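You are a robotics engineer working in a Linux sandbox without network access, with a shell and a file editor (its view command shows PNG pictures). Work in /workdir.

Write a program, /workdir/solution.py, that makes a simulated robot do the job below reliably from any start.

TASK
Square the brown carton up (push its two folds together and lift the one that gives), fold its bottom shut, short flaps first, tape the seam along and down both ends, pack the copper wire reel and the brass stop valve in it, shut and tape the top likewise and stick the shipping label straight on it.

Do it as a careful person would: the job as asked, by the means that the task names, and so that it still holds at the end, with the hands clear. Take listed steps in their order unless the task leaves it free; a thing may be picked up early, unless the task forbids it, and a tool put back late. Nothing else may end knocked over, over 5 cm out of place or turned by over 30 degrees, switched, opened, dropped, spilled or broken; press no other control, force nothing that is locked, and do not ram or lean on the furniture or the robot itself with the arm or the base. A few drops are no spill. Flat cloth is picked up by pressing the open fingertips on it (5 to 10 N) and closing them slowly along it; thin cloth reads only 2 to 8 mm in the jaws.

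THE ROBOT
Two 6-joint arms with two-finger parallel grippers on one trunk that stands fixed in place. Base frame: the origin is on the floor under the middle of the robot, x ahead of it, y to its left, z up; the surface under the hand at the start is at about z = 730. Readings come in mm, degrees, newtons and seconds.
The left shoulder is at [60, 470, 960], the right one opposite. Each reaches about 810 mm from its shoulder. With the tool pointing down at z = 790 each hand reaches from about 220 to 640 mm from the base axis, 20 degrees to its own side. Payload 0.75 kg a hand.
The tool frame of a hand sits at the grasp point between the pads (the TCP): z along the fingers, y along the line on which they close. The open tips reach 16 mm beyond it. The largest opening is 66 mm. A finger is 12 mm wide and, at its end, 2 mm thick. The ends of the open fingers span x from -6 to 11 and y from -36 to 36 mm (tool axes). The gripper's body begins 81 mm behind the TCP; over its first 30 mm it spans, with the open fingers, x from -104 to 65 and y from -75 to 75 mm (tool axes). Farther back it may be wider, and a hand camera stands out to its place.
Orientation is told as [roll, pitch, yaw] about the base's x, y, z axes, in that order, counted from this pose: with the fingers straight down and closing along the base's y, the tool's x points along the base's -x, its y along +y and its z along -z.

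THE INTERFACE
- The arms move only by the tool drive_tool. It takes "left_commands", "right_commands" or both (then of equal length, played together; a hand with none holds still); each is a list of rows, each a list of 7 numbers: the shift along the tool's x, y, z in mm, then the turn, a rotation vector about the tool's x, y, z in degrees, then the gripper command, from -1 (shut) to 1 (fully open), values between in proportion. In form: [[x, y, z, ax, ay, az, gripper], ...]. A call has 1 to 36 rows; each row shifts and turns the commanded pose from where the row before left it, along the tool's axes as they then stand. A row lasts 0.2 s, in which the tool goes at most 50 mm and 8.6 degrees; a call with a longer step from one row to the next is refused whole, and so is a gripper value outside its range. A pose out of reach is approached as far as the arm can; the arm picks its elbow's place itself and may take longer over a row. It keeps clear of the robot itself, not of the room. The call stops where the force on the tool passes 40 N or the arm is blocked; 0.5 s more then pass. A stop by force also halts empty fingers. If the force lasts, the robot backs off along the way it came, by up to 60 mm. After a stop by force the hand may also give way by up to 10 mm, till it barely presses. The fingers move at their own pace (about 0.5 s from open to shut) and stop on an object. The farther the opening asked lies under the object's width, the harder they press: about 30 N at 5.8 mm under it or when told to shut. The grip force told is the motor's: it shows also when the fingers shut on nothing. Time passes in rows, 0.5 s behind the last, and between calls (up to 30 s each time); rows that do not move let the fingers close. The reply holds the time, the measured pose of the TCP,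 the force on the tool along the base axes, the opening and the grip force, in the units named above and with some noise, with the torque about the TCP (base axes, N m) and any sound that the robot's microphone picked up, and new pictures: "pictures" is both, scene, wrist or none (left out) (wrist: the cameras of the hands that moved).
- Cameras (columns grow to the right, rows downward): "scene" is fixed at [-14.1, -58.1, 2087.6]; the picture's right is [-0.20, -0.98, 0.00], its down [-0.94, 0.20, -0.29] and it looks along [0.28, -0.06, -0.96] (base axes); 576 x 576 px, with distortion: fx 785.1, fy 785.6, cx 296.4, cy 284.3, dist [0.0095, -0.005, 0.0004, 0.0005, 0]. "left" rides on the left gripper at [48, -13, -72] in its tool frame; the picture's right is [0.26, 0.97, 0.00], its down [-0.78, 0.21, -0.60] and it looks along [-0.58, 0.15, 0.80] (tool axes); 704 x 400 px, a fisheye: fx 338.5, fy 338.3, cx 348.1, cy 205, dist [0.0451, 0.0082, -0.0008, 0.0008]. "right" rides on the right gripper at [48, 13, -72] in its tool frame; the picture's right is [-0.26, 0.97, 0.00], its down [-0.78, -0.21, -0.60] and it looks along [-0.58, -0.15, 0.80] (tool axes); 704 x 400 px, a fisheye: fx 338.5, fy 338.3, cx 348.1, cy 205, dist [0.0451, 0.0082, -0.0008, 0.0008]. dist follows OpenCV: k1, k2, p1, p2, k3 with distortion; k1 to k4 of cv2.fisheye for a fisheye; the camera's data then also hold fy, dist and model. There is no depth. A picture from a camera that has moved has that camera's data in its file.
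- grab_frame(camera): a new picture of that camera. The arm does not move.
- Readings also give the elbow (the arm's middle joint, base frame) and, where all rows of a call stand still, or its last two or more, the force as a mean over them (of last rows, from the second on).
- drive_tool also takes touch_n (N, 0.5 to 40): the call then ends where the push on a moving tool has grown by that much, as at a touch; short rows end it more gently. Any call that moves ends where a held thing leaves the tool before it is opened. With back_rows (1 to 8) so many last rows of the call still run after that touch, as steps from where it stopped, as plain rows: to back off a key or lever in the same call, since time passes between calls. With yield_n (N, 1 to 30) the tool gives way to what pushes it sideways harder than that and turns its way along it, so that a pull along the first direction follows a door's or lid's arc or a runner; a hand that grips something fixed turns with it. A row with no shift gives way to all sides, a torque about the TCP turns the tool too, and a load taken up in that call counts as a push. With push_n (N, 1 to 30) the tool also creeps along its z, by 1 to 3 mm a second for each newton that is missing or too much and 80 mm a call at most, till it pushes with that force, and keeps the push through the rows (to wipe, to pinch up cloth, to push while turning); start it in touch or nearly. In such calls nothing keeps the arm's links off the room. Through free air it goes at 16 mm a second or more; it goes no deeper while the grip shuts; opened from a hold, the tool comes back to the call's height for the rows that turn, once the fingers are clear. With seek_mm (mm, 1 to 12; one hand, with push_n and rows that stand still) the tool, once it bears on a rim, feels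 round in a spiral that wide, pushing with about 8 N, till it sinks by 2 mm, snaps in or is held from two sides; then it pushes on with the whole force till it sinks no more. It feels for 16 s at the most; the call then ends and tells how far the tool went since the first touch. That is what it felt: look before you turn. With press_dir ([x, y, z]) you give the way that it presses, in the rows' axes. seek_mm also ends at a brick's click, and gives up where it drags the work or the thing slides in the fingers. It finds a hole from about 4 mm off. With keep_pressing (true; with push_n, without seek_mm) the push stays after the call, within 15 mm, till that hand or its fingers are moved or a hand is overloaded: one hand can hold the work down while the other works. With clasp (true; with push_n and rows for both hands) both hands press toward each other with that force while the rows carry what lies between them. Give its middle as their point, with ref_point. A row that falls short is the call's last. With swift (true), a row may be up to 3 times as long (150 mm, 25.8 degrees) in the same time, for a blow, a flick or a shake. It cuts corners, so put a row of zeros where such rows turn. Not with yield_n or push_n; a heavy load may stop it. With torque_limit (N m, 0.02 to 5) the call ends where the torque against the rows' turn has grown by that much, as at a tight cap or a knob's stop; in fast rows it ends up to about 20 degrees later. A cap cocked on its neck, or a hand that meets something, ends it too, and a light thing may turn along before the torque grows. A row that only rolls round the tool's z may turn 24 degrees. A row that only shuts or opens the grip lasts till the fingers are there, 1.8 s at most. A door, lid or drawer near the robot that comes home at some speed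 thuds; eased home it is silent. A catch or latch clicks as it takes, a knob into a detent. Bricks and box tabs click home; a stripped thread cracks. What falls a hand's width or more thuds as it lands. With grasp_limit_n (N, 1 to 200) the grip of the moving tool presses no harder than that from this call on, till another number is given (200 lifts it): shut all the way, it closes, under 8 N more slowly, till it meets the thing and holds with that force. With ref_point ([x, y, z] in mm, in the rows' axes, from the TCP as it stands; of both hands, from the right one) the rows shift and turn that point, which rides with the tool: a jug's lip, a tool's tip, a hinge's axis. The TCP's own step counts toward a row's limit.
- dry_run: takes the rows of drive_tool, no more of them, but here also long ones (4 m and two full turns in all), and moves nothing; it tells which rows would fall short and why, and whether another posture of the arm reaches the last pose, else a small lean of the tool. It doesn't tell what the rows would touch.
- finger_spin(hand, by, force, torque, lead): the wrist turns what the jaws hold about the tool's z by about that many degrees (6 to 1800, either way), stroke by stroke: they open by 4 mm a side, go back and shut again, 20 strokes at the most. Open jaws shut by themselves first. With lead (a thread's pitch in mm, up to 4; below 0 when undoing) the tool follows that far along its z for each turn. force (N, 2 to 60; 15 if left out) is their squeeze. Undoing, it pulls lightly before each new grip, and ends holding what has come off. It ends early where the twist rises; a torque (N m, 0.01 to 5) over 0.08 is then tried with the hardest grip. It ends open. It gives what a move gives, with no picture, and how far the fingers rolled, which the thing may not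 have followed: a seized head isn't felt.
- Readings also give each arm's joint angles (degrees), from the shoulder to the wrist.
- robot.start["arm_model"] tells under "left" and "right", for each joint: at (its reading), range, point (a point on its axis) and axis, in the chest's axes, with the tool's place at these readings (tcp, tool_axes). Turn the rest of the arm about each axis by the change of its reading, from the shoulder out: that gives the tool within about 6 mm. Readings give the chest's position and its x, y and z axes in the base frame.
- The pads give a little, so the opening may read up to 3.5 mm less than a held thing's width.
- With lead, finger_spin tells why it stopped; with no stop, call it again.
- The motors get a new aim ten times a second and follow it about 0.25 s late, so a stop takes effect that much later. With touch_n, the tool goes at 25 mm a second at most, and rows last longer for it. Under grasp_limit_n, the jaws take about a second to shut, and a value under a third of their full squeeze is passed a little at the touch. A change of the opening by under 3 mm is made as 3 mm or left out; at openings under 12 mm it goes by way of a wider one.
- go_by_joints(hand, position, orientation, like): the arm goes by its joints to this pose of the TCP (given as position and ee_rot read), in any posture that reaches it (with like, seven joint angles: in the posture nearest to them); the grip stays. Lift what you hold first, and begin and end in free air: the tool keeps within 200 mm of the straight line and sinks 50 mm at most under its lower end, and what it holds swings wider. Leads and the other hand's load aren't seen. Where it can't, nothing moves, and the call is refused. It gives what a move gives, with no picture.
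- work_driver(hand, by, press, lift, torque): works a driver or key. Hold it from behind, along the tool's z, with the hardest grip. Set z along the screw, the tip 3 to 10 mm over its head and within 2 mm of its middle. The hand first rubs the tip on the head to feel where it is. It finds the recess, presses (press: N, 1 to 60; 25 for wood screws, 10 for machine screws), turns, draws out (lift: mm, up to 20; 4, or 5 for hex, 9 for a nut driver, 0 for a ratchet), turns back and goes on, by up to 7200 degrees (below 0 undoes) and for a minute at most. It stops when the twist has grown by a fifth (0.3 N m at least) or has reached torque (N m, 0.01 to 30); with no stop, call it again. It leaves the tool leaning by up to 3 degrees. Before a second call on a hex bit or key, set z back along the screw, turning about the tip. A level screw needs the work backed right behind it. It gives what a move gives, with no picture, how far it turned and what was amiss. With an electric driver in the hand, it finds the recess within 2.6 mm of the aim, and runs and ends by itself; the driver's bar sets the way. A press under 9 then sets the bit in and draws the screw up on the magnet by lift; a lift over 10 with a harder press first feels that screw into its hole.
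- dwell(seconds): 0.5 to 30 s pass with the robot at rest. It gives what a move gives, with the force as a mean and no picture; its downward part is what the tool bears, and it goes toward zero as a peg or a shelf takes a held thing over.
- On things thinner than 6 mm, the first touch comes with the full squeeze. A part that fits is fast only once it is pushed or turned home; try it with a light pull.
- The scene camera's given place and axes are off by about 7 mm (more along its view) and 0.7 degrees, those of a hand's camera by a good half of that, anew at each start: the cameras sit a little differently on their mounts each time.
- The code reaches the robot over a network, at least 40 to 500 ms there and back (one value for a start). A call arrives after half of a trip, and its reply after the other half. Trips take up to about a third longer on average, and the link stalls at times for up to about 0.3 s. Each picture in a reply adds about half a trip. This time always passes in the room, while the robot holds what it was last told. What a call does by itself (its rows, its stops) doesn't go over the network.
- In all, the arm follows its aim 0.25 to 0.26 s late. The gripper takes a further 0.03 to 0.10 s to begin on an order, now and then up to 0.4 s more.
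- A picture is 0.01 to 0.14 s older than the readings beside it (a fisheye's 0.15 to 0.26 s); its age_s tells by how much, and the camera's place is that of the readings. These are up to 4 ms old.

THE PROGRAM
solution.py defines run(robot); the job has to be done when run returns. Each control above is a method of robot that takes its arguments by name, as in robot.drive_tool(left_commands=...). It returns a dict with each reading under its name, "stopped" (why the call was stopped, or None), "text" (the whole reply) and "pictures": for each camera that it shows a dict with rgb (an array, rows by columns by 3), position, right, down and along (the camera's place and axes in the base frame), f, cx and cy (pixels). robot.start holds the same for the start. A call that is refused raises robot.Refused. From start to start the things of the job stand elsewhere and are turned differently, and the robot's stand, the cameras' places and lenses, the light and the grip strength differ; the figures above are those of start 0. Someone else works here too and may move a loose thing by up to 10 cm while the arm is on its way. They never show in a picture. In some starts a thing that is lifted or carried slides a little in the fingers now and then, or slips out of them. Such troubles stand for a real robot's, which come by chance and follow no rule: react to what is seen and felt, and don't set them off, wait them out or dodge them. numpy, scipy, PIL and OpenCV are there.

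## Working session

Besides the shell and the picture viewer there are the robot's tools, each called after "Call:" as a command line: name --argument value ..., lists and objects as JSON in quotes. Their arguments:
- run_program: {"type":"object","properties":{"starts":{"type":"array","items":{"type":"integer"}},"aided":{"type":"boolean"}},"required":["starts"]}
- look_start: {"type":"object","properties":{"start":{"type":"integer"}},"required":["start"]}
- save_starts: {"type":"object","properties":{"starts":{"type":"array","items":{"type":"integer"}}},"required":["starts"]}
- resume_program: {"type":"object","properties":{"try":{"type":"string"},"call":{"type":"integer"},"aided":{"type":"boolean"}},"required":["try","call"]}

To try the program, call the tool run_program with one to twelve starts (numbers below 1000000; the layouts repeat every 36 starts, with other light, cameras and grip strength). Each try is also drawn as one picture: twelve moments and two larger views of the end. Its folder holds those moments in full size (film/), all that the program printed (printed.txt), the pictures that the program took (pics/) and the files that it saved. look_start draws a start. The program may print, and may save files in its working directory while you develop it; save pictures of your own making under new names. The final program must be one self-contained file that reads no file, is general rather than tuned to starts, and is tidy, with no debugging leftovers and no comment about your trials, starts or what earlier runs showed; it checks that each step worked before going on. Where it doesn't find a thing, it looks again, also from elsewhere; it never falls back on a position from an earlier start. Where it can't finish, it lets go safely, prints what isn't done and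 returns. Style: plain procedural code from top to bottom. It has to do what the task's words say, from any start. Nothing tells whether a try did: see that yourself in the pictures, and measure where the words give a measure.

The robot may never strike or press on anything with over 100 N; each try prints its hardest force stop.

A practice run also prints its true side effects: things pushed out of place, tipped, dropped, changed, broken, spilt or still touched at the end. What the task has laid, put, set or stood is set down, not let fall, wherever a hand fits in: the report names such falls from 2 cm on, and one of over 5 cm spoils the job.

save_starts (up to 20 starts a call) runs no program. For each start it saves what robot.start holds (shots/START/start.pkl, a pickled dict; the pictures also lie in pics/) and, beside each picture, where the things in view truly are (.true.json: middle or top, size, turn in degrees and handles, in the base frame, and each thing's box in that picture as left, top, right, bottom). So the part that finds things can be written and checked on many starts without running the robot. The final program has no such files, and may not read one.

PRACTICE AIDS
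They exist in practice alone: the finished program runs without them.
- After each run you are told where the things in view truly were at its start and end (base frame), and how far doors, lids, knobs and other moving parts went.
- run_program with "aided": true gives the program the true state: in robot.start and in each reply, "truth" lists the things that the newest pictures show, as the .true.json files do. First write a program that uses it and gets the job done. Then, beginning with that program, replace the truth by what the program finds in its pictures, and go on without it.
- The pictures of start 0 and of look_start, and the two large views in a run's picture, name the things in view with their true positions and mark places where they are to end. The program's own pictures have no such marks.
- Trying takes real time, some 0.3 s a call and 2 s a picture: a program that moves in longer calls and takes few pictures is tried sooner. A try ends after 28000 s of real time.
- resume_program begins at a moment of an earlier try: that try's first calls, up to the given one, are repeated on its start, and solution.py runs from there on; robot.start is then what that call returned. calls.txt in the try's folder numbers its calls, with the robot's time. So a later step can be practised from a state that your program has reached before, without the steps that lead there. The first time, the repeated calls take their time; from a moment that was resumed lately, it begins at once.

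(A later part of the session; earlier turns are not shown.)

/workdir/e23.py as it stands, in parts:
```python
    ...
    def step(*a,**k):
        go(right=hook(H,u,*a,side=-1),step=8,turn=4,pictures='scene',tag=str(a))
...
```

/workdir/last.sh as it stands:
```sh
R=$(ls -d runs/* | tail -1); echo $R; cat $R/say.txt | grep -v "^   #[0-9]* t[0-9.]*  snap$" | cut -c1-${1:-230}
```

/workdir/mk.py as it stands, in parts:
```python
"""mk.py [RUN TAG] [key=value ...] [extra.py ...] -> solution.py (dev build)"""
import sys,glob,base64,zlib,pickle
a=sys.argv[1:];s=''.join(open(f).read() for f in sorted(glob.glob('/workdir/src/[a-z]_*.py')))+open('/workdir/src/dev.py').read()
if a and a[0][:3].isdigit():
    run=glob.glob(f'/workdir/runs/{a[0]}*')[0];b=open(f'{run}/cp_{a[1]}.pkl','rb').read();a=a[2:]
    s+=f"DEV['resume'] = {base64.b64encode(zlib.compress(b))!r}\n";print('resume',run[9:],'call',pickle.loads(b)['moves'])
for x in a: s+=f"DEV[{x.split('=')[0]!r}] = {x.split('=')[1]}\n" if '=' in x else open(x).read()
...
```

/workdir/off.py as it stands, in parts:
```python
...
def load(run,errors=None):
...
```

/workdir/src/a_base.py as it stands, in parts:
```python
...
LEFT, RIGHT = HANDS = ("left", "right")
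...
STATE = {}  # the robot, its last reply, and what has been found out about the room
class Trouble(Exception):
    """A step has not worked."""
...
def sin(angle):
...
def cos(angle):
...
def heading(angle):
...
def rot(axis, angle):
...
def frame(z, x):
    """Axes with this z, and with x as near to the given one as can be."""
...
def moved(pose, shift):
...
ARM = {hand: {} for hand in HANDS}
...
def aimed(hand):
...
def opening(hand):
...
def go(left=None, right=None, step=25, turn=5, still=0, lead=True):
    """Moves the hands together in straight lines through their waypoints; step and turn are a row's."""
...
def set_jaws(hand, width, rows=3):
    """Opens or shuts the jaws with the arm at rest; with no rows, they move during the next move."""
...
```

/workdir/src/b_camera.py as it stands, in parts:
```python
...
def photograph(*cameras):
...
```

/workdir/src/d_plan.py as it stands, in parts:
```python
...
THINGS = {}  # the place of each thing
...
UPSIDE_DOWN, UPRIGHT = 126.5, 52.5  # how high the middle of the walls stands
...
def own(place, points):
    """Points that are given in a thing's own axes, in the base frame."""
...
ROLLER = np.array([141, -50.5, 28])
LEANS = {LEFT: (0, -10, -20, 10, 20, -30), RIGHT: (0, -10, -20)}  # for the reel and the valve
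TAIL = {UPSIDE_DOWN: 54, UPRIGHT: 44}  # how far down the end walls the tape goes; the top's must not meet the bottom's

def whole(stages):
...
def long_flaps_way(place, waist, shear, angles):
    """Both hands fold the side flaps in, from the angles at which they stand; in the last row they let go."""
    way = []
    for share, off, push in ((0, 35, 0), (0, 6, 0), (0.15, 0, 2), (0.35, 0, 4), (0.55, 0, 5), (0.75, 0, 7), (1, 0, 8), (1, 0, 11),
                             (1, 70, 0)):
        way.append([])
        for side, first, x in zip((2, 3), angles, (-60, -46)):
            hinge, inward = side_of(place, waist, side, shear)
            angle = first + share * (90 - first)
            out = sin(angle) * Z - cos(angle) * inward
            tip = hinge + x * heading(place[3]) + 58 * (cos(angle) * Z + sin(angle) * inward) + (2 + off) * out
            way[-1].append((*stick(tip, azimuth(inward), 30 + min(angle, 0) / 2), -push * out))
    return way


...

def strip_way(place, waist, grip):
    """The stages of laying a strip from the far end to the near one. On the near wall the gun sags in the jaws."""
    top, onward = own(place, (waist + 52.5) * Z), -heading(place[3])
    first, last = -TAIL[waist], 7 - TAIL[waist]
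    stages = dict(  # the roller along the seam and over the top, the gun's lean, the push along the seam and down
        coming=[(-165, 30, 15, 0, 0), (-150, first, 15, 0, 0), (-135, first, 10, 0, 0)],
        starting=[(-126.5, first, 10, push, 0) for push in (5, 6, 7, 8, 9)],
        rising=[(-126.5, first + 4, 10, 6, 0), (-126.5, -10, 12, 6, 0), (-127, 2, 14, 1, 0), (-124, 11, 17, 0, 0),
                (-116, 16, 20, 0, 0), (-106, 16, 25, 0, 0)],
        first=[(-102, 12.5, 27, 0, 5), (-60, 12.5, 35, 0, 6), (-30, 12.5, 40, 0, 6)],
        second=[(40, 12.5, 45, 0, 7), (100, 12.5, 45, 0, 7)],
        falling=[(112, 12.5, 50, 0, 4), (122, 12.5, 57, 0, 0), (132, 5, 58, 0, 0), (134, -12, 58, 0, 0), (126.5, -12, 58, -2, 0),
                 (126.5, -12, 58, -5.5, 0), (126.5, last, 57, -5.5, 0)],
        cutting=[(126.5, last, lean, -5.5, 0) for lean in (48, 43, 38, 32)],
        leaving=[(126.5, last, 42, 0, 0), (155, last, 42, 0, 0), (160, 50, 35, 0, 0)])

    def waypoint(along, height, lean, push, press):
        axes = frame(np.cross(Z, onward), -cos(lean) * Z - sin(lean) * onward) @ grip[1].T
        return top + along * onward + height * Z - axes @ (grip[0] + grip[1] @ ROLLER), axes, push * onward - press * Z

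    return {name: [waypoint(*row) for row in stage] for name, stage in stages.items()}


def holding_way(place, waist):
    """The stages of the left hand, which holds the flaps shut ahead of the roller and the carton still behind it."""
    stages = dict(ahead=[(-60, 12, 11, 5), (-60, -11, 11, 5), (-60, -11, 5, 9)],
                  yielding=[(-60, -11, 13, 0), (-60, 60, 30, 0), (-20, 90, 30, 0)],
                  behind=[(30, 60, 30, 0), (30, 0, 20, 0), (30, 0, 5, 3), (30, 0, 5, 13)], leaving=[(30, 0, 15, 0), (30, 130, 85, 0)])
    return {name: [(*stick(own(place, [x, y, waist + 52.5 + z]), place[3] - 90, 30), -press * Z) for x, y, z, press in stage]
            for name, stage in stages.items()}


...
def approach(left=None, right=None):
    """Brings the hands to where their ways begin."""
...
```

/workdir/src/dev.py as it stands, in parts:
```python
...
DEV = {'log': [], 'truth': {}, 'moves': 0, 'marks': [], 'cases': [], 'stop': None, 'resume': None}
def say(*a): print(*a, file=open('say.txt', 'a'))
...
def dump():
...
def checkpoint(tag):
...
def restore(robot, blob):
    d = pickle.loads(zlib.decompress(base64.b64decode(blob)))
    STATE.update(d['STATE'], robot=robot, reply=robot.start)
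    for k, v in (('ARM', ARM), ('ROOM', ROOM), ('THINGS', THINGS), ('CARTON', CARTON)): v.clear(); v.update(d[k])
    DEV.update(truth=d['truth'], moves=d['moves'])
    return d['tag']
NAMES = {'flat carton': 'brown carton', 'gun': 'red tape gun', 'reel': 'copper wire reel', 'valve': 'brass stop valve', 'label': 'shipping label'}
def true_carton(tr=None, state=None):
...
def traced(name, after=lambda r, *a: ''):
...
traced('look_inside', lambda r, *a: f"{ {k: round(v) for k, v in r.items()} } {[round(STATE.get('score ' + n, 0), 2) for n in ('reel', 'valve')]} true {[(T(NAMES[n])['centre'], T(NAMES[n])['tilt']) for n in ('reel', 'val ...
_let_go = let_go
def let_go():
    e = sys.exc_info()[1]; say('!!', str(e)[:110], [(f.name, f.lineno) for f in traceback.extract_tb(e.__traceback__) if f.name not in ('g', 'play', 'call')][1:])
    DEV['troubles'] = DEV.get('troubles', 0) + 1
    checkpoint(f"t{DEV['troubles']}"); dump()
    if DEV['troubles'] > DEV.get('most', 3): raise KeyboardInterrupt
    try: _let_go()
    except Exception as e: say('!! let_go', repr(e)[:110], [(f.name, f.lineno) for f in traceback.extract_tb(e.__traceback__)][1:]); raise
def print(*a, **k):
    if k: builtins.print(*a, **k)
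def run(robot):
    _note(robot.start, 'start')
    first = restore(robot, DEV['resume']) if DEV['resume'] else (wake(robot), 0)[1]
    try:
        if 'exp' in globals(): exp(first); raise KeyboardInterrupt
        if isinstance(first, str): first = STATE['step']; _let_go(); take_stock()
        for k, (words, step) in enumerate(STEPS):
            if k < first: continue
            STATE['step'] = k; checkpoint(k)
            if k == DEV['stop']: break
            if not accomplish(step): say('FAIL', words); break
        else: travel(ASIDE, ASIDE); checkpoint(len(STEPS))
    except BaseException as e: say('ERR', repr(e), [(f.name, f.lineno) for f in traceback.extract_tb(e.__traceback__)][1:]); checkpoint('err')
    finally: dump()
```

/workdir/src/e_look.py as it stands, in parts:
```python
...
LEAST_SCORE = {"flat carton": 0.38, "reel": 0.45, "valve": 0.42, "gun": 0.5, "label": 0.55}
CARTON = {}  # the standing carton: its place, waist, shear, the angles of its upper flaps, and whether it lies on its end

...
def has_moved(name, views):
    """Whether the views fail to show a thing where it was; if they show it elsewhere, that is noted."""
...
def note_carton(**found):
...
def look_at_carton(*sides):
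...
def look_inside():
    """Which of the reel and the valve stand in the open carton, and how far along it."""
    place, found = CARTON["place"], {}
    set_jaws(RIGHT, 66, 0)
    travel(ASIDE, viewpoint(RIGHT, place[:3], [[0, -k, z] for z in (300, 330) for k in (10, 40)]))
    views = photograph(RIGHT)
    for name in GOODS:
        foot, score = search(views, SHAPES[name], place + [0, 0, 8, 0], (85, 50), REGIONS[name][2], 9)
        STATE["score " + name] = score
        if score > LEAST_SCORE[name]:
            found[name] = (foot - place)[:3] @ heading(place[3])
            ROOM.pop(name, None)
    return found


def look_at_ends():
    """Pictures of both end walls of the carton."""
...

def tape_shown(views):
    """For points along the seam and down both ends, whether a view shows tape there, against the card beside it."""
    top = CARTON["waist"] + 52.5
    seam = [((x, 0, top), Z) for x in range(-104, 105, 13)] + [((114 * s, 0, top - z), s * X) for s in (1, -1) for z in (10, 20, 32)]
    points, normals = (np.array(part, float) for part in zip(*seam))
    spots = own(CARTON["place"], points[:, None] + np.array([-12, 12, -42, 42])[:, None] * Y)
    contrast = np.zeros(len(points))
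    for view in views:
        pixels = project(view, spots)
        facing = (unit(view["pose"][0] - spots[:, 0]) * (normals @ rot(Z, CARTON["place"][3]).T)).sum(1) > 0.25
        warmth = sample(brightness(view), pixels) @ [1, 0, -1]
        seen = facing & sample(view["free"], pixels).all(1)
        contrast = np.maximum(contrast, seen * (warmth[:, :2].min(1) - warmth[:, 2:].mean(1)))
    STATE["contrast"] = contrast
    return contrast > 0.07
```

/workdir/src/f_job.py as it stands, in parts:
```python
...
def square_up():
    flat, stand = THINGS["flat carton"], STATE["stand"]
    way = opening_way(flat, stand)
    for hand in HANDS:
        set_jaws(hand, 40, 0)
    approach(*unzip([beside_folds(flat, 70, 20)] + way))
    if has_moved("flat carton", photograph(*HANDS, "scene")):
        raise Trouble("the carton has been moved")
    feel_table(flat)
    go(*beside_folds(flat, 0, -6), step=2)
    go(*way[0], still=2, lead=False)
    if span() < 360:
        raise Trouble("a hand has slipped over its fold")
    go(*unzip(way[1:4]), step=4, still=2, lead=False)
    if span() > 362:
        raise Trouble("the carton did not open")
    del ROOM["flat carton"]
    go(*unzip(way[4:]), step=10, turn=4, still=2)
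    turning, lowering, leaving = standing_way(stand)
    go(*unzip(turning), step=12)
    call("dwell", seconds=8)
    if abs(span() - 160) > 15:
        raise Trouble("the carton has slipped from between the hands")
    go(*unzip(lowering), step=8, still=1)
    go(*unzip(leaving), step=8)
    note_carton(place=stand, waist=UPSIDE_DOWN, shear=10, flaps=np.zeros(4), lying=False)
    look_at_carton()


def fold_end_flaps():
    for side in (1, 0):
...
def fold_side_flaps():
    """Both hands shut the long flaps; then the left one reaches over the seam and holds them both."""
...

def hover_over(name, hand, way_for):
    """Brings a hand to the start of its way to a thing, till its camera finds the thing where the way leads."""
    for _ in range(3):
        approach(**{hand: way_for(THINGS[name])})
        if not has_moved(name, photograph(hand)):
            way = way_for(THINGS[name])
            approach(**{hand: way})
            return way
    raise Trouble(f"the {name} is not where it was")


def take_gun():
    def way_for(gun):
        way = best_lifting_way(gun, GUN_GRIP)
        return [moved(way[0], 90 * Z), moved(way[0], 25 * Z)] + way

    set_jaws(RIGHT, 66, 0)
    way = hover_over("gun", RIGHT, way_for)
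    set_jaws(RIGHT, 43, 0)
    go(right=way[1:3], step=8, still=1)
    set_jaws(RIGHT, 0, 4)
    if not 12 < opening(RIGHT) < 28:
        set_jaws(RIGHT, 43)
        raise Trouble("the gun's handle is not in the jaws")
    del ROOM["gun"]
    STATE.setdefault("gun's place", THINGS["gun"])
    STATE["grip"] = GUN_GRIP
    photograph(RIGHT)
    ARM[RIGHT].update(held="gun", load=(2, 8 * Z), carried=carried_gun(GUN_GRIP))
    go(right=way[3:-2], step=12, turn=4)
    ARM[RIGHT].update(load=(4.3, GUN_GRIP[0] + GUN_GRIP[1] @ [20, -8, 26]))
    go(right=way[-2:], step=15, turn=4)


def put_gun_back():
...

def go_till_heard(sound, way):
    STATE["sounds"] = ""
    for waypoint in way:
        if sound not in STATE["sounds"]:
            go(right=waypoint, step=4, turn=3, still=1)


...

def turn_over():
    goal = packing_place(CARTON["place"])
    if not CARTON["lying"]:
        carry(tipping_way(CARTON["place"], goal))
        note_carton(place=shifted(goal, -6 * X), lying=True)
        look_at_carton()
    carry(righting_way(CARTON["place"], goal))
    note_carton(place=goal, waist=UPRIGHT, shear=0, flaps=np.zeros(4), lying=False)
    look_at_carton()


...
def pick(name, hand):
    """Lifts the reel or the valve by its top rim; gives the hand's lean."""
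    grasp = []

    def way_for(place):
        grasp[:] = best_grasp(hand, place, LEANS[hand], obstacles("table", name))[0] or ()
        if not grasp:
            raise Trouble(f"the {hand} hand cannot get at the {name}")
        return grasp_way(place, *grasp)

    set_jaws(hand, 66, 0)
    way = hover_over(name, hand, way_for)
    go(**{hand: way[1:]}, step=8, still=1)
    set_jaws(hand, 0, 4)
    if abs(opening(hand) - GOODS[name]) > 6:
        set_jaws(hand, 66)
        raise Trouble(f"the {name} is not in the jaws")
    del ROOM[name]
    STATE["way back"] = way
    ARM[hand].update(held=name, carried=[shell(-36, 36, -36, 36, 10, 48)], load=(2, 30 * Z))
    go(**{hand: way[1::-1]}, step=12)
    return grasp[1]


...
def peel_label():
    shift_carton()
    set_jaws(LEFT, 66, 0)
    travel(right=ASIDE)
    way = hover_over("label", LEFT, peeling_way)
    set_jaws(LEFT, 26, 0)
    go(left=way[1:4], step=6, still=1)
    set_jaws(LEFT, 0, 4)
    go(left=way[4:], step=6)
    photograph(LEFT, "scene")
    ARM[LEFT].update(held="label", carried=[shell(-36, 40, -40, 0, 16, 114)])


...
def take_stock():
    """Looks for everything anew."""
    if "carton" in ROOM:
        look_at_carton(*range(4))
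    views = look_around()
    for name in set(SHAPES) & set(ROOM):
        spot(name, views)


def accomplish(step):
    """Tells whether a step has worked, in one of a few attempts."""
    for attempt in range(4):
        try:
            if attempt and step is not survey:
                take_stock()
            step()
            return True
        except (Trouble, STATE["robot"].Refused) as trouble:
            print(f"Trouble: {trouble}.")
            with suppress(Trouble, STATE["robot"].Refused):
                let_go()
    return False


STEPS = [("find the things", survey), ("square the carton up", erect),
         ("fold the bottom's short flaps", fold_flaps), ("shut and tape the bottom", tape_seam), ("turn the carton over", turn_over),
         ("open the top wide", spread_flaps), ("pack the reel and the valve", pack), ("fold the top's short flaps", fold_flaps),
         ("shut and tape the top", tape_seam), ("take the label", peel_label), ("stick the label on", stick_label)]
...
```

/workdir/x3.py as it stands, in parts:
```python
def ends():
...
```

View /workdir/v/m.png

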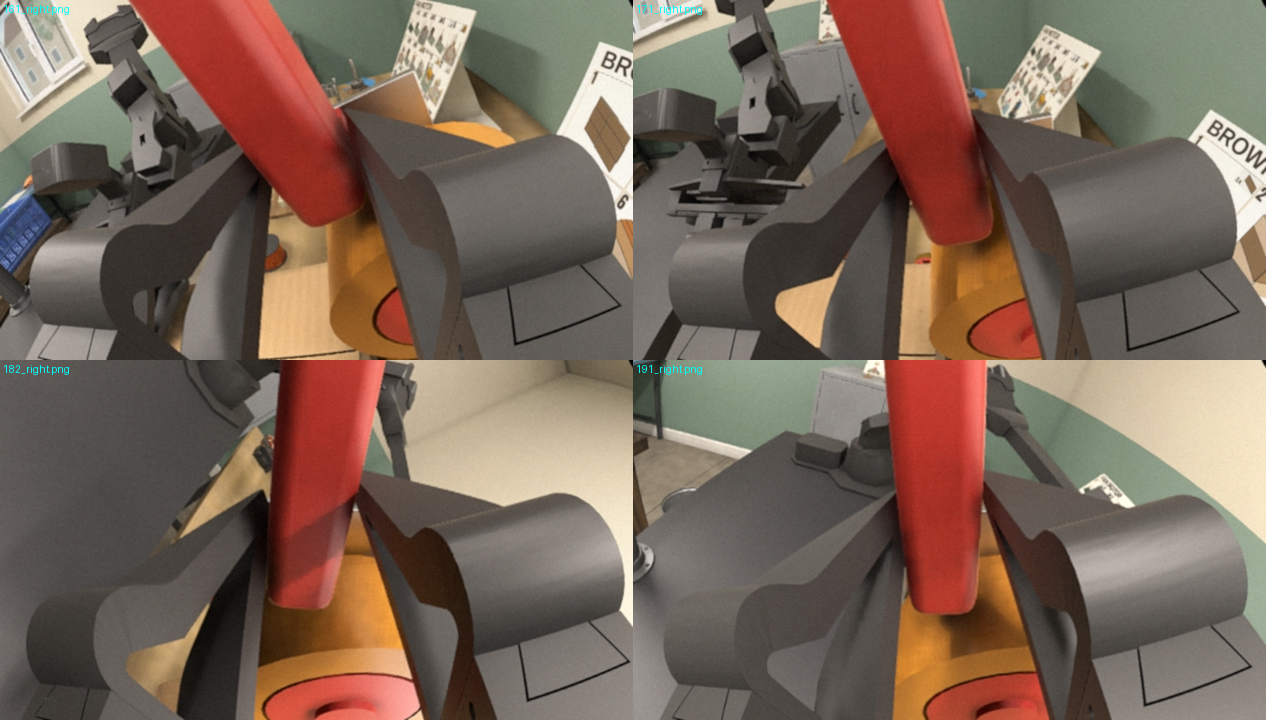

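```bash
cd /workdir && cp -r src src_084 && python3 - <<'EOF'
import re
def sub(f,a,b):
    s=open(f).read();assert s.count(a)==1,(f,a,s.count(a));open(f,'w').write(s.replace(a,b))
def between(f,a,b,new):
    s=open(f).read();i=s.index(a);j=s.index(b,i);open(f,'w').write(s[:i]+new+s[j:])
between('src/d_plan.py','def strip_way','def holding_way','''def strip_way(place, waist, grip, pry=22):
    """The stages of laying a strip from the far end to the near one. To press the roller on a wall the hand rolls
    by pry against the handle, for the jaws bear the more twist the farther they are pried open."""
    top, onward, low = own(place, (waist + 52.5) * Z), -heading(place[3]), -TAIL[waist]
    stages = dict(  # the roller along the seam and over the top, the gun's lean, the push along the seam and down, the roll
        coming=[(-165, 30, 15, 0, 0, 0), (-150, low, 15, 0, 0, 0), (-135, low, 12, 0, 0, 0)],
        starting=[(-126.5, low, 12, 5, 0, -pry)],
        rising=[(-126.5, -10, 12, 5, 0, -pry - 3), (-127, -8, 12, 1, 0, 0), (-128, 2, 14, 1, 0, 0), (-125, 12, 17, 0, 0, 0),
                (-116, 18, 20, 0, 0, 0), (-106, 18, 25, 0, 0, 0)],
        first=[(-102, 12.5, 27, 0, 5, 0), (-60, 12.5, 35, 0, 6, 0), (-30, 12.5, 40, 0, 6, 0)],
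        second=[(40, 12.5, 45, 0, 7, 0), (100, 12.5, 45, 0, 7, 0)],
        rounding=[(112, 12.5, 50, 0, 4, 0), (122, 12.5, 57, 0, 0, 0), (134, 5, 58, 0, 0, 0), (137, -12, 58, 0, 0, 0)],
        bearing=[(128, -12, 58, -5, 0, pry)],
        falling=[(128, low, 58, -5, 0, pry + 3)],
        cutting=[(128, low, lean, -5, 0, pry + 3) for lean in (48, 43, 38, 32)],
        leaving=[(128, low, 44, 0, 0, 0), (158, low, 44, 0, 0, 0), (160, 50, 35, 0, 0, 0)])

    def waypoint(along, height, lean, push, press, roll):
        axes = frame(np.cross(Z, onward), -cos(lean) * Z - sin(lean) * onward) @ grip[1].T
        return (top + along * onward + height * Z - axes @ (grip[0] + grip[1] @ ROLLER), rot(np.cross(Z, onward), roll) @ axes,
                push * onward - press * Z)

    return {name: [waypoint(*row) for row in stage] for name, stage in stages.items()}


''')
sub('src/d_plan.py','TAIL = {UPSIDE_DOWN: 54, UPRIGHT: 44}','TAIL = {UPSIDE_DOWN: 48, UPRIGHT: 44}')
sub('src/d_plan.py','zip((2, 3), angles, (-60, -46))','zip((2, 3), np.minimum(angles, 45), (-60, -46))')
between('src/f_job.py','def go_till_heard','def turn_over','''def press_on_wall(stage):
    """Rolls the hand farther and farther, till the roller presses hard enough; gives the strip's way with that roll."""
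    def twist():
        return STATE["reply"]["right_ft_torque"] @ aimed(RIGHT)[1][:, 2]

    free, width, lever = twist(), opening(RIGHT), -(aimed(RIGHT)[1] @ ARM[RIGHT]["point"])[2] / 1000
    for pry in range(0, 28, 3):
        strip = strip_way(CARTON["place"], CARTON["waist"], STATE["grip"], pry)
        go(right=strip[stage], step=4, turn=3, still=2)
        if abs(twist() - free) > 4.8 * lever:
            break
        if opening(RIGHT) < width + (pry - 12) / 5:
            raise Trouble("the carton gives way to the roller")
    return strip


def lay_strip():
    grip = STATE["grip"]
    strip, holding = strip_way(CARTON["place"], CARTON["waist"], grip), holding_way(CARTON["place"], CARTON["waist"])
    ARM[RIGHT]["point"] = grip[0] + grip[1] @ ROLLER
    approach(right=whole(strip))
    photograph(*HANDS, "scene")
    go(left=(*aimed(LEFT), -13 * Z))
    go(right=strip["coming"][1:], step=10, still=2)
    strip = press_on_wall("starting")
    go(right=strip["rising"], step=4, turn=3)
    go(left=(*aimed(LEFT), -6 * Z))
    STATE["sounds"] = ""
    go(right=strip["first"], step=4, turn=3)
    if "rip" not in STATE["sounds"]:
        raise Trouble("the tape does not pay out")
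    CARTON["taped"] = True
    go(left=holding["yielding"], step=15)
    go(right=strip["second"], step=6, turn=3)
    go(left=holding["behind"], step=12)
    go(right=strip["rounding"], step=3.5, turn=3, still=2)
    strip = press_on_wall("bearing")
    go(right=strip["falling"], step=3.5, turn=3)
    STATE["sounds"] = ""
    for waypoint in strip["cutting"]:
        if "snap" not in STATE["sounds"]:
            go(right=waypoint, step=4, turn=3, still=1)
    go(right=strip["leaving"], step=8)
    go(left=holding["leaving"], step=20)


def tape_seam():
    """A strip that leaves a gap, or ends short, gets a second one over it."""
    for tail in (43, 29):
        fold_side_flaps()
        take_gun()
        lay_strip()
        put_gun_back()
        if tape_shown(look_at_carton() + look_at_ends(), tail):
            return
    raise Trouble("the tape is not all along the seam and down both ends")


''')
sub('src/f_job.py','''    note_carton(place=stand, waist=UPSIDE_DOWN, shear=10, flaps=np.zeros(4), lying=False)''','''    note_carton(place=stand, waist=UPSIDE_DOWN, shear=10, flaps=np.zeros(4), lying=False, taped=False)''')
sub('src/f_job.py','''flaps=np.zeros(4), lying=False)
    look_at_carton()


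def spread''','''flaps=np.zeros(4), lying=False, taped=False)
    look_at_carton()


def spread''')
sub('src/f_job.py','''        look_at_carton(*range(4))
''','''        look_at_carton(*[side for side in range(4) if not CARTON["taped"] and (side > 1 or CARTON["flaps"][side] < 79)])
''')
between('src/f_job.py','def accomplish','STEPS = ','''def accomplish(step):
    """Tells whether a step has worked, in one of a few attempts."""
    for attempt in range(4):
        try:
            if attempt:
                let_go()
            if attempt and step is not survey:
                take_stock()
            step()
            return True
        except (Trouble, STATE["robot"].Refused) as trouble:
            print(f"Trouble: {trouble}.")
    with suppress(Trouble, STATE["robot"].Refused):
        let_go()
    return False


''')
sub('src/e_look.py','''def tape_shown(views):
    """For points along the seam and down both ends, whether a view shows tape there, against the card beside it."""''','''def tape_shown(views, tail):
    """Whether the views show tape, against the card beside it, all along the seam and so far down both ends."""''')
sub('src/e_look.py','for z in (10, 20, 32)]','for z in (10, 29, tail)]')
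sub('src/e_look.py','return contrast > 0.07','return contrast.min() > 0.07')
sub('src/e_look.py',"the angles of its upper flaps, and whether it lies on its end","the angles of its upper flaps, whether it is lying or taped")
# dev
between('src/dev.py','_let_go = let_go','def run(robot)','''_let_go = let_go
traced('press_on_wall', lambda r, *a: f"T{twist():.2f} w{opening(RIGHT)} {STATE['sounds']}")
def print(*a, **k):
    if k: return builtins.print(*a, **k)
    e = sys.exc_info()[1]
    if e is None: return
    say('!!', str(e)[:110], [(f.name, f.lineno) for f in traceback.extract_tb(e.__traceback__) if f.name not in ('g', 'play', 'call')][1:])
    DEV['troubles'] = DEV.get('troubles', 0) + 1
    checkpoint(f"t{DEV['troubles']}"); dump()
    if DEV['troubles'] > DEV.get('most', 3): raise KeyboardInterrupt
''')
sub('src/dev.py',"    DEV.update(truth=d['truth'], moves=d['moves'])\n","    DEV.update(truth=d['truth'], moves=d['moves'])\n    if CARTON: CARTON.setdefault('taped', False)\n")
EOF
cat t8.py | head -30; python3 mk.py 074_start3 3 most=0
```

```text
exec(open('off.py').read())
from truths import truth
import os
N={'flat carton':'brown carton','gun':'red tape gun','reel':'copper wire reel','valve':'brass stop valve','label':'shipping label'}
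def setup(s):
    reset();t=truth(s)
    f=f'runs/053_start{s}/log.pkl'
    if os.path.exists(f): t={**pickle.load(open(f,'rb'))['truth'],**t}
    c=t['brown carton']
    t.setdefault('red tape gun',dict(centre=[c['centre'][0]+20,c['centre'][1]-385],yaw=3))
    for n,k in N.items(): note(n,np.array([*t[k]['centre'][:2],TABLE,t[k]['yaw']]))
    ROOM['clutter']=[solid(own(THINGS['gun'],[0,-400,32]),(900,600,65),rot(Z,THINGS['gun'][3]))]
if __name__=='__main__':
  for s in map(int,sys.argv[1:]):
    setup(s);out=f'{s:2}';t0=time.time()
    for w in (UPRIGHT,UPSIDE_DOWN):
        try: W=work_place(w);out+=f" W{W[[0,1,3]]} m{STATE['margin']:.0f}"
        except Trouble as e: out+=' none';W=np.array([415,-110,TABLE,0])
    try: F=squaring_place(THINGS['flat carton'],W);out+=f" flat {THINGS['flat carton'][[0,1,3]]}"+(f"->{F[[0,1,3]]} m{STATE['margin']:.0f}" if F is not THINGS['flat carton'] else '')
    except Trouble as e: out+=' none'
    print(out,f'{time.time()-t0:.0f}s',flush=True)
resume runs/074_start3 call 107
```

Call:
resume_program --try "074_start3" --call 107 --aided true

```text
start 3: the program ran to its end; ended at 605 s after 94 calls; force stops 0; side effects: none; picture: runs/086_start3/film.png
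truly, at the start (base frame, mm): brown carton middle [389.0, -171.0, 732.0], turned -86.0 degrees; copper wire reel middle [346.0, 140.0, 749.0], turned 105.0 degrees; brown carton inside top [344.0, -174.0, 808.0], turned -86.0 degrees; brass stop valve middle [481.0, 74.0, 750.0], turned -79.0 degrees; shipping label middle [561.0, 100.0, 805.0], turned -86.0 degrees; brown carton left wall middle [386.0, -135.0, 738.0], turned to 2.0 degrees (shut 90.0, open 0.0); brown carton left top flap middle [471.0, -130.0, 738.0], turned to 0.0 degrees (shut 90.0, open 0.0); brown carton front top flap middle [477.0, -165.0, 732.0], turned to 0.0 degrees (shut 90.0, open 0.0); brown carton back wall middle [399.0, -320.0, 741.0], turned to 178.0 degrees (shut 90.0, open 0.0); brown carton left bottom flap middle [302.0, -141.0, 738.0], turned to 0.0 degrees (shut 90.0, open 0.0); brown carton front bottom flap middle [300.0, -176.0, 732.0], turned to 0.0 degrees (shut 90.0, open 0.0); brown carton back top flap middle [487.0, -314.0, 741.0], turned to 0.0 degrees (shut 90.0, open 0.0); terminal block middle [357.0, 283.0, 748.0], turned -90.0 degrees; terminal cover middle [481.0, 286.0, 751.0], turned -90.0 degrees; brown carton back bottom flap middle [310.0, -326.0, 741.0], turned to 0.0 degrees (shut 90.0, open 0.0); shaft cap middle [419.0, 325.0, 746.0], turned -90.0 degrees
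truly, at the end (base frame, mm): brown carton middle [397.0, -44.0, 782.0], turned 0.0 degrees; copper wire reel middle [346.0, 140.0, 749.0], turned 105.0 degrees; brown carton inside top [397.0, -121.0, 738.0], turned 0.0 degrees; brass stop valve middle [481.0, 74.0, 750.0], turned -79.0 degrees; shipping label middle [561.0, 100.0, 805.0], turned -86.0 degrees; brown carton front top flap middle [397.0, -28.0, 868.0], turned to -25.3 degrees (shut 90.0, open 0.0); brown carton back top flap middle [396.0, -216.0, 867.0], turned to -28.3 degrees (shut 90.0, open 0.0); brown carton left top flap middle [285.0, -121.0, 867.0], turned to 0.0 degrees (shut 90.0, open 0.0); brown carton right top flap middle [507.0, -121.0, 867.0], turned to 1.3 degrees (shut 90.0, open 0.0); brown carton back wall middle [396.0, -198.0, 782.0], turned to 90.0 degrees (shut 90.0, open 0.0); brown carton left wall middle [285.0, -121.0, 782.0], turned to 90.0 degrees (shut 90.0, open 0.0); brown carton left bottom flap middle [323.0, -121.0, 736.0], turned to 90.0 degrees (shut 90.0, open 0.0); brown carton front bottom flap middle [397.0, -82.0, 732.0], turned to 90.3 degrees (shut 90.0, open 0.0); brown carton back bottom flap middle [396.0, -160.0, 732.0], turned to 90.2 degrees (shut 90.0, open 0.0); brown carton right wall middle [508.0, -121.0, 782.0], turned to 90.0 degrees (shut 90.0, open 0.0); brown carton right bottom flap middle [470.0, -121.0, 736.0], turned to 90.0 degrees (shut 90.0, open 0.0)
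truly, parts that move: brown carton left wall turns from 90 (shut) to 0 (open) degrees: 2 at the start, 2 to 92.2 on the way, 90 at the end; brown carton left top flap turns from 90 (shut) to 0 (open) degrees: 0 at the start, 0 to 0 on the way, 0 at the end; brown carton front top flap turns from 90 (shut) to 0 (open) degrees: 0 at the start, -50.6 to 2.1 on the way, -25.3 at the end; brown carton back wall turns from 90 (shut) to 0 (open) degrees: 178 at the start, 87.8 to 178 on the way, 90 at the end; brown carton left bottom flap turns from 90 (shut) to 0 (open) degrees: 0 at the start, 0 to 98.2 on the way, 90 at the end; brown carton front bottom flap turns from 90 (shut) to 0 (open) degrees: 0 at the start, -1.4 to 90.7 on the way, 90.3 at the end; brown carton back top flap turns from 90 (shut) to 0 (open) degrees: 0 at the start, -55.9 to 6.8 on the way, -28.3 at the end; brown carton back bottom flap turns from 90 (shut) to 0 (open) degrees: 0 at the start, 0 to 90.8 on the way, 90.2 at the end
```

```bash
cd /workdir && ./last.sh
```

```text
runs/086_start3
== 3 call 107 t326.2
   seen True [415.0, -116.5] yaw 2.3 sh 0 fl [90. 90. 90. 90.] sc 0.41 err [4.0, 0.5, 0.3] true sh -1 [98. 98. 91. 91.] z126
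   spot gun [ 449. -546.   -8.] err [9.1, 2.4, -0.0] sc 0.66
   take_gun #124 w 0.0 21.8
   press_on_wall #137 T-0.87 w26.6 rip
   press_on_wall #150 T0.85 w26.9 rip, rip, rip, riprip, rip, rip, ripripriprip
   lay_strip #155 w 0.0 24.9
   put_gun_back #161 w 0.0 42.8
   seen True [414.5, -111.0] yaw 3.6 sh 0 fl [90. 90. 90. 90.] sc 0.32 err [4.5, 2.0, 0.6] true sh -0 [92. 92. 90. 90.] z126
   tape_shown #169 [63. 62. 71. 75. 68. 64. 56. 52. 53. 49. 47. 56. 60. 69. 71. 76. 78. 70. 66. 62. 76. 71. 71.]
== 4 call 169 t505.0
   packing_place #169 [ 400. -120.    0.] m16
   carry #174 w 0.0 49.8
   seen True [385.8, -117.9] yaw -0.3 sh 0 fl [90. 90. 90. 90.] sc 0.36 err [3.2, 2.1, 0.0] true sh 0 [90. 90. 90. 90.] z114
   carry #186 w 0.0 49.8
   seen True [401.0, -120.0] yaw -0.2 sh 0 fl [0. 0. 0. 0.] sc 0.42 err [3.5, 1.0, -0.2] true sh -0 [1. 0. 1. 1.] z52
== 5 call 193 t581.9
   seen True [399.6, -119.3] yaw 0.0 sh 0 fl [  0.   0. -28. -28.] sc 0.49 err [3.1, 1.7, 0.0] true sh -0 [  1.   0. -25. -28.] z52
== 6 call 201 t604.1
ERR TypeError("bad operand type for unary -: 'list'") [('accomplish', 1845), ('pack', 1742), ('g', 1940), ('look_inside', 1357), ('viewpoint', 1248)]
== err call 201 t604.1
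```

```bash
cd /workdir && sed -i 's/viewpoint(RIGHT, place\[:3\], \[\[0, -k, z\] for z in (300, 330) for k in (10, 40)\])/viewpoint(RIGHT, place[:3], grid([0], [-10, -40], [300, 330]))/' src/e_look.py && grep -n "grid(\[0\], \[-10" src/e_look.py && python3 mk.py 086 6 most=0
```

```text
135:    travel(ASIDE, viewpoint(RIGHT, place[:3], grid([0], [-10, -40], [300, 330])))
resume runs/086_start3 call 201
```

Call:
resume_program --try "086_start3" --call 201 --aided true

```text
start 3: the program ran to its end; ended at 628 s after 9 calls; force stops 0; side effects: none; picture: runs/087_start3/film.png
truly, at the start (base frame, mm): brown carton middle [389.0, -171.0, 732.0], turned -86.0 degrees; copper wire reel middle [346.0, 140.0, 749.0], turned 105.0 degrees; brown carton inside top [344.0, -174.0, 808.0], turned -86.0 degrees; brass stop valve middle [481.0, 74.0, 750.0], turned -79.0 degrees; shipping label middle [561.0, 100.0, 805.0], turned -86.0 degrees; brown carton left wall middle [386.0, -135.0, 738.0], turned to 2.0 degrees (shut 90.0, open 0.0); brown carton left top flap middle [471.0, -130.0, 738.0], turned to 0.0 degrees (shut 90.0, open 0.0); brown carton front top flap middle [477.0, -165.0, 732.0], turned to 0.0 degrees (shut 90.0, open 0.0); brown carton back wall middle [399.0, -320.0, 741.0], turned to 178.0 degrees (shut 90.0, open 0.0); brown carton left bottom flap middle [302.0, -141.0, 738.0], turned to 0.0 degrees (shut 90.0, open 0.0); brown carton front bottom flap middle [300.0, -176.0, 732.0], turned to 0.0 degrees (shut 90.0, open 0.0); brown carton back top flap middle [487.0, -314.0, 741.0], turned to 0.0 degrees (shut 90.0, open 0.0); terminal block middle [357.0, 283.0, 748.0], turned -90.0 degrees; terminal cover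 middle [481.0, 286.0, 751.0], turned -90.0 degrees; brown carton back bottom flap middle [310.0, -326.0, 741.0], turned to 0.0 degrees (shut 90.0, open 0.0); shaft cap middle [419.0, 325.0, 746.0], turned -90.0 degrees
truly, at the end (base frame, mm): brown carton middle [397.0, -44.0, 782.0], turned 0.0 degrees; copper wire reel middle [383.0, 87.0, 749.0], turned 97.0 degrees; brown carton inside top [397.0, -121.0, 738.0], turned 0.0 degrees; brass stop valve middle [481.0, 74.0, 750.0], turned -79.0 degrees; shipping label middle [561.0, 100.0, 805.0], turned -86.0 degrees; terminal block middle [357.0, 283.0, 748.0], turned -90.0 degrees; brown carton front top flap middle [397.0, -28.0, 868.0], turned to -25.3 degrees (shut 90.0, open 0.0); terminal cover middle [481.0, 286.0, 751.0], turned -90.0 degrees; shaft cap middle [419.0, 325.0, 746.0], turned -90.0 degrees; brown carton front bottom flap middle [397.0, -82.0, 732.0], turned to 90.3 degrees (shut 90.0, open 0.0); speed knob middle [543.0, 270.0, 748.0], turned -90.0 degrees; motor parts board middle [450.0, 352.0, 735.0], turned -90.0 degrees; thumb nut middle [357.0, 380.0, 747.0], turned 90.0 degrees; label feeder middle [587.0, 102.0, 767.0], turned -86.0 degrees; thumb nut middle [419.0, 380.0, 747.0], turned 90.0 degrees; brown carton left bottom flap middle [323.0, -121.0, 736.0], turned to 90.0 degrees (shut 90.0, open 0.0)
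truly, parts that move: brown carton left wall turns from 90 (shut) to 0 (open) degrees: 2 at the start, 2 to 92.2 on the way, 90 at the end; brown carton left top flap turns from 90 (shut) to 0 (open) degrees: 0 at the start, 0 to 0 on the way, 0 at the end; brown carton front top flap turns from 90 (shut) to 0 (open) degrees: 0 at the start, -50.6 to 2.1 on the way, -25.3 at the end; brown carton back wall turns from 90 (shut) to 0 (open) degrees: 178 at the start, 87.8 to 178 on the way, 90 at the end; brown carton left bottom flap turns from 90 (shut) to 0 (open) degrees: 0 at the start, 0 to 98.2 on the way, 90 at the end; brown carton front bottom flap turns from 90 (shut) to 0 (open) degrees: 0 at the start, -1.4 to 90.7 on the way, 90.3 at the end; brown carton back top flap turns from 90 (shut) to 0 (open) degrees: 0 at the start, -55.9 to 6.8 on the way, -28.3 at the end; brown carton back bottom flap turns from 90 (shut) to 0 (open) degrees: 0 at the start, 0 to 90.8 on the way, 90.2 at the end
```

```bash
cd /workdir && ./last.sh
```

```text
runs/087_start3
== 6 call 201 t605.2
   look_inside #203 {} [np.float64(0.15), np.float64(0.15)] true [([346.0, 140.0, 749.0], 0), ([481.0, 74.0, 750.0], 0)]
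   relay_place #203 [315.  79.   0.] m13
   spot reel [348. 142.  -6.] err [2.0, 1.6, 69.0] sc 0.71
!! moved #208 copper wire reel [346.0, 140.0, 749.0] 105.0 -> [383.0, 87.0, 749.0] 97.0 tilt 0 hand 67
!! the reel is not in the jaws [('pack', 1747), ('pass_on', 1733), ('pick', 1710)]
== t1 call 210 t628.1
ERR KeyboardInterrupt() [('accomplish', 1848), ('print', 1963)]
== err call 210 t628.1
```

```bash
cd /workdir && tail -12 runs/087_start3/calls.txt | cut -c1-160; cat > t27.py <<'EOF'
exec(open('/workdir/off.py').read())
run=glob.glob(f'/workdir/runs/{sys.argv[1]}*')[0];D=pickle.load(open(run+'/log.pkl','rb'));name=sys.argv[2]
first=min(pickle.load(open(f,'rb'))['moves'] for f in glob.glob(run+'/cp_*.pkl'));first=first if first>2 else 0
for i,r in enumerate(D['log']):
    if not int(sys.argv[3])<=i+first<=int(sys.argv[4]): continue
    t=[t for t in r.get('truth') or [] if name in t['name']]
    print(i+first,r['control'],r.get('time_s'),*[f"{h[0]}{np.array(r[h+'_position']).round()} F{np.array(r[h+'_force']).round()} w{r[h+'_gripper_width']}" for h in sys.argv[5:] if h+'_position' in r],t and (t[0]['centre'],t[0]['yaw'],t[0]['tilt']),r.get('heard') or '',r.get('stopped') or '')
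EOF
python3 t27.py 087 reel 201 210 left
```

```text
199 604.4 s grab_frame
200 604.8 s grab_frame
201 605.2 s grab_frame
202 609.8 s drive_tool
203 610.1 s grab_frame
204 615.6 s drive_tool
205 619.1 s drive_tool
206 619.4 s grab_frame
207 620.9 s drive_tool
208 624.3 s drive_tool
209 626.3 s drive_tool
210 628.1 s drive_tool
201 start 605.2 l[352. -21. 997.] F[ 0. -1. -3.] w65.8 ([346.0, 140.0, 749.0], 105.0, 0)  
202 drive_tool 609.8 l[ 402.  474. 1094.] F[ 7. -0.  2.] w65.8 ([346.0, 140.0, 749.0], 105.0, 0)  
203 grab_frame None ([346.0, 140.0, 749.0], 105.0, 0)  
204 drive_tool 615.6 l[ 401.  474. 1093.] F[ 4. -0.  2.] w65.8 ([346.0, 140.0, 749.0], 105.0, 0)  
205 drive_tool 619.1 l[349. 134. 861.] F[-4.  4.  1.] w65.8 ([346.0, 140.0, 749.0], 105.0, 0)  
206 grab_frame None ([346.0, 140.0, 749.0], 105.0, 0)  
207 drive_tool 620.9 l[352. 136. 861.] F[ 1. -2.  1.] w65.8 ([346.0, 140.0, 749.0], 105.0, 0)  
208 drive_tool 624.3 l[349. 138. 777.] F[ 1. -2.  2.] w65.8 ([383.0, 87.0, 749.0], 97.0, 0)  
209 drive_tool 626.3 l[348. 139. 775.] F[ 1. -2.  2.] w0.0 ([383.0, 87.0, 749.0], 97.0, 0)  
210 drive_tool 628.1 l[348. 139. 775.] F[ 2. -2.  0.] w65.8 ([383.0, 87.0, 749.0], 97.0, 0)  
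```

```bash
cd /workdir
cat > ed.py <<'EOF'
def sub(f,a,b):
    f='/workdir/src/'+f;s=open(f).read();assert s.count(a)==1,(f,a,s.count(a));open(f,'w').write(s.replace(a,b))
def between(f,a,b,new):
    f='/workdir/src/'+f;s=open(f).read();i=s.index(a);j=s.index(b,i);open(f,'w').write(s[:i]+new+s[j:])
EOF
python3 - <<'EOF'
from ed import *
between('f_job.py','def hover_over','def take_gun','''def hover_over(name, hand, way_for):
    """Brings a hand to the second point of its way to a thing, once its camera finds the thing where the way leads."""
    for _ in range(4):
        approach(**{hand: way_for(THINGS[name])})
        if not has_moved(name, photograph(hand)):
            way = way_for(THINGS[name])
            approach(**{hand: way})
            go(**{hand: way[1]}, step=12, still=1)
            if not has_moved(name, photograph(hand)):
                return way
            go(**{hand: way[0]})
    raise Trouble(f"the {name} is not where it was")


''')
sub('f_job.py','''        return [moved(way[0], 90 * Z), moved(way[0], 25 * Z)] + way
''','''        return [moved(way[0], 90 * Z), moved(way[0], 35 * Z)] + way
''')
sub('f_job.py','go(right=way[1:3], step=8, still=1)','go(right=[moved(way[2], 25 * Z), way[2]], step=6, still=1)')
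sub('f_job.py','''    go(**{hand: way[1:]}, step=8, still=1)
    set_jaws(hand, 0, 4)''','''    go(**{hand: way[2]}, step=8, still=1)
    set_jaws(hand, 0, 4)''')
sub('f_job.py','go(left=way[1:4], step=6, still=1)','go(left=way[1:4], step=4, still=1)')
EOF
python3 mk.py 087 t1 most=1
```

```text
resume runs/087_start3 call 210
```

Call:
resume_program --try "087_start3" --call 210 --aided true

```text
start 3: the program ran to its end; ended at 842 s after 105 calls; force stops 2, the hardest at 40 N; side effects: carton bobbin is still touched; picture: runs/088_start3/film.png
truly, at the start (base frame, mm): brown carton middle [389.0, -171.0, 732.0], turned -86.0 degrees; copper wire reel middle [346.0, 140.0, 749.0], turned 105.0 degrees; brown carton inside top [344.0, -174.0, 808.0], turned -86.0 degrees; brass stop valve middle [481.0, 74.0, 750.0], turned -79.0 degrees; shipping label middle [561.0, 100.0, 805.0], turned -86.0 degrees; brown carton left wall middle [386.0, -135.0, 738.0], turned to 2.0 degrees (shut 90.0, open 0.0); brown carton left top flap middle [471.0, -130.0, 738.0], turned to 0.0 degrees (shut 90.0, open 0.0); brown carton front top flap middle [477.0, -165.0, 732.0], turned to 0.0 degrees (shut 90.0, open 0.0); brown carton back wall middle [399.0, -320.0, 741.0], turned to 178.0 degrees (shut 90.0, open 0.0); brown carton left bottom flap middle [302.0, -141.0, 738.0], turned to 0.0 degrees (shut 90.0, open 0.0); brown carton front bottom flap middle [300.0, -176.0, 732.0], turned to 0.0 degrees (shut 90.0, open 0.0); brown carton back top flap middle [487.0, -314.0, 741.0], turned to 0.0 degrees (shut 90.0, open 0.0); terminal block middle [357.0, 283.0, 748.0], turned -90.0 degrees; terminal cover middle [481.0, 286.0, 751.0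], turned -90.0 degrees; brown carton back bottom flap middle [310.0, -326.0, 741.0], turned to 0.0 degrees (shut 90.0, open 0.0); shaft cap middle [419.0, 325.0, 746.0], turned -90.0 degrees
truly, at the end (base frame, mm): brown carton middle [397.0, -44.0, 782.0], turned 0.0 degrees; copper wire reel middle [369.0, 70.0, 827.0], turned 97.0 degrees; brown carton inside top [397.0, -121.0, 738.0], turned 0.0 degrees; brass stop valve middle [481.0, 74.0, 750.0], turned -79.0 degrees; shipping label middle [561.0, 100.0, 805.0], turned -86.0 degrees; brown carton front top flap middle [397.0, -28.0, 868.0], turned to -25.3 degrees (shut 90.0, open 0.0); brown carton front bottom flap middle [397.0, -82.0, 732.0], turned to 90.3 degrees (shut 90.0, open 0.0); brown carton left top flap middle [285.0, -121.0, 867.0], turned to 0.0 degrees (shut 90.0, open 0.0); brown carton left wall middle [285.0, -121.0, 782.0], turned to 90.0 degrees (shut 90.0, open 0.0); brown carton left bottom flap middle [323.0, -121.0, 736.0], turned to 90.0 degrees (shut 90.0, open 0.0); brown carton right top flap middle [507.0, -121.0, 867.0], turned to 1.3 degrees (shut 90.0, open 0.0); terminal block middle [357.0, 283.0, 748.0], turned -90.0 degrees; label feeder middle [587.0, 102.0, 767.0], turned -86.0 degrees; brown carton right bottom flap middle [470.0, -121.0, 736.0], turned to 90.0 degrees (shut 90.0, open 0.0); brown carton right wall middle [508.0, -121.0, 782.0], turned to 90.0 degrees (shut 90.0, open 0.0); brown carton back bottom flap middle [396.0, -160.0, 732.0], turned to 90.2 degrees (shut 90.0, open 0.0)
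truly, parts that move: brown carton left wall turns from 90 (shut) to 0 (open) degrees: 2 at the start, 2 to 90 on the way, 90 at the end; brown carton left top flap turns from 90 (shut) to 0 (open) degrees: 0 at the start, 0 to 0 on the way, 0 at the end; brown carton front top flap turns from 90 (shut) to 0 (open) degrees: 0 at the start, -25.3 to 0 on the way, -25.3 at the end; brown carton back wall turns from 90 (shut) to 0 (open) degrees: 178 at the start, 90 to 178 on the way, 90 at the end; brown carton left bottom flap turns from 90 (shut) to 0 (open) degrees: 0 at the start, 0 to 90 on the way, 90 at the end; brown carton front bottom flap turns from 90 (shut) to 0 (open) degrees: 0 at the start, 0 to 90.3 on the way, 90.3 at the end; brown carton back top flap turns from 90 (shut) to 0 (open) degrees: 0 at the start, -28.3 to 0 on the way, -28.3 at the end; brown carton back bottom flap turns from 90 (shut) to 0 (open) degrees: 0 at the start, 0 to 90.2 on the way, 90.2 at the end
```

```bash
cd /workdir && ./last.sh
```

```text
runs/088_start3
   seen True [400.0, -119.7] yaw 0.4 sh 0 fl [  0.  -2. -26. -28.] sc 0.50 err [3.5, 1.3, 0.4] true sh -0 [  1.   0. -25. -28.] z52
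   spot gun [ 466. -546.   -7.] err [7.9, 0.7, 0.6] sc 0.74
   spot label [564. 102. -86.] err [3.0, 1.5, 0.1] sc 0.84
   spot reel [386.  88.  -6.] err [2.7, 1.1, 77.0] sc 0.74
   spot valve [482.  75.  96.] err [1.4, 0.6, -5.3] sc 0.70
== 6 call 246 t691.4
   look_inside #248 {} [np.float64(0.14), np.float64(0.19)] true [([383.0, 87.0, 749.0], 0), ([481.0, 74.0, 750.0], 0)]
   spot reel [385.  88.  -2.] err [2.1, 0.6, 80.6] sc 0.72
   spot reel [386.  88.  19.] err [2.7, 0.6, -77.8] sc 0.66
   pick #257 w 65.8 53.2
   #258 t728.4 stopped in row 3 (right hand): the force on the tool passed its limit at 40 N (the readings are from after the stop); th 
!! a move was cut short (stopped in row 3 (right hand): the force on the tool passed its limit at 40 N (the readi [('pack', 1754), ('set_down', 1722), ('approach', 1110), ('travel', 409), ('sweep', 388)]
== t1 call 260 t730.5
   set_down #267 w 65.8 66.1
   seen True [399.5, -119.7] yaw 0.0 sh 0 fl [  0.  -2. -28. -28.] sc 0.50 err [3.0, 1.3, 0.0] true sh -0 [  1.   0. -25. -28.] z52
   spot gun [ 466. -546.   -7.] err [7.9, 0.7, 0.7] sc 0.74
   spot label [564. 102. -86.] err [3.0, 1.5, 0.1] sc 0.84
   spot reel [385.  88.  17.] err [2.1, 0.6, -80.2] sc 0.76
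   spot valve [483.  75.  96.] err [2.0, 0.6, -5.3] sc 0.70
   look_inside #303 {} [np.float64(0.17), np.float64(0.16)] true [([383.0, 87.0, 749.0], 0), ([481.0, 74.0, 750.0], 0)]
   spot reel [385.  87.   4.] err [1.6, 0.0, 86.6] sc 0.71
   spot reel [385.  86.   0.] err [1.6, -0.6, 83.0] sc 0.65
   pick #312 w 65.8 53.2
   #313 t840.1 stopped in row 4 (right hand): the force on the tool passed its limit at 40 N (the readings are from after the stop); th 
!! a move was cut short (stopped in row 4 (right hand): the force on the tool passed its limit at 40 N (the readi [('pack', 1754), ('set_down', 1722), ('approach', 1110), ('travel', 409), ('sweep', 388)]
== t2 call 315 t842.1
ERR KeyboardInterrupt() [('accomplish', 1851), ('print', 1966)]
== err call 315 t842.1
```

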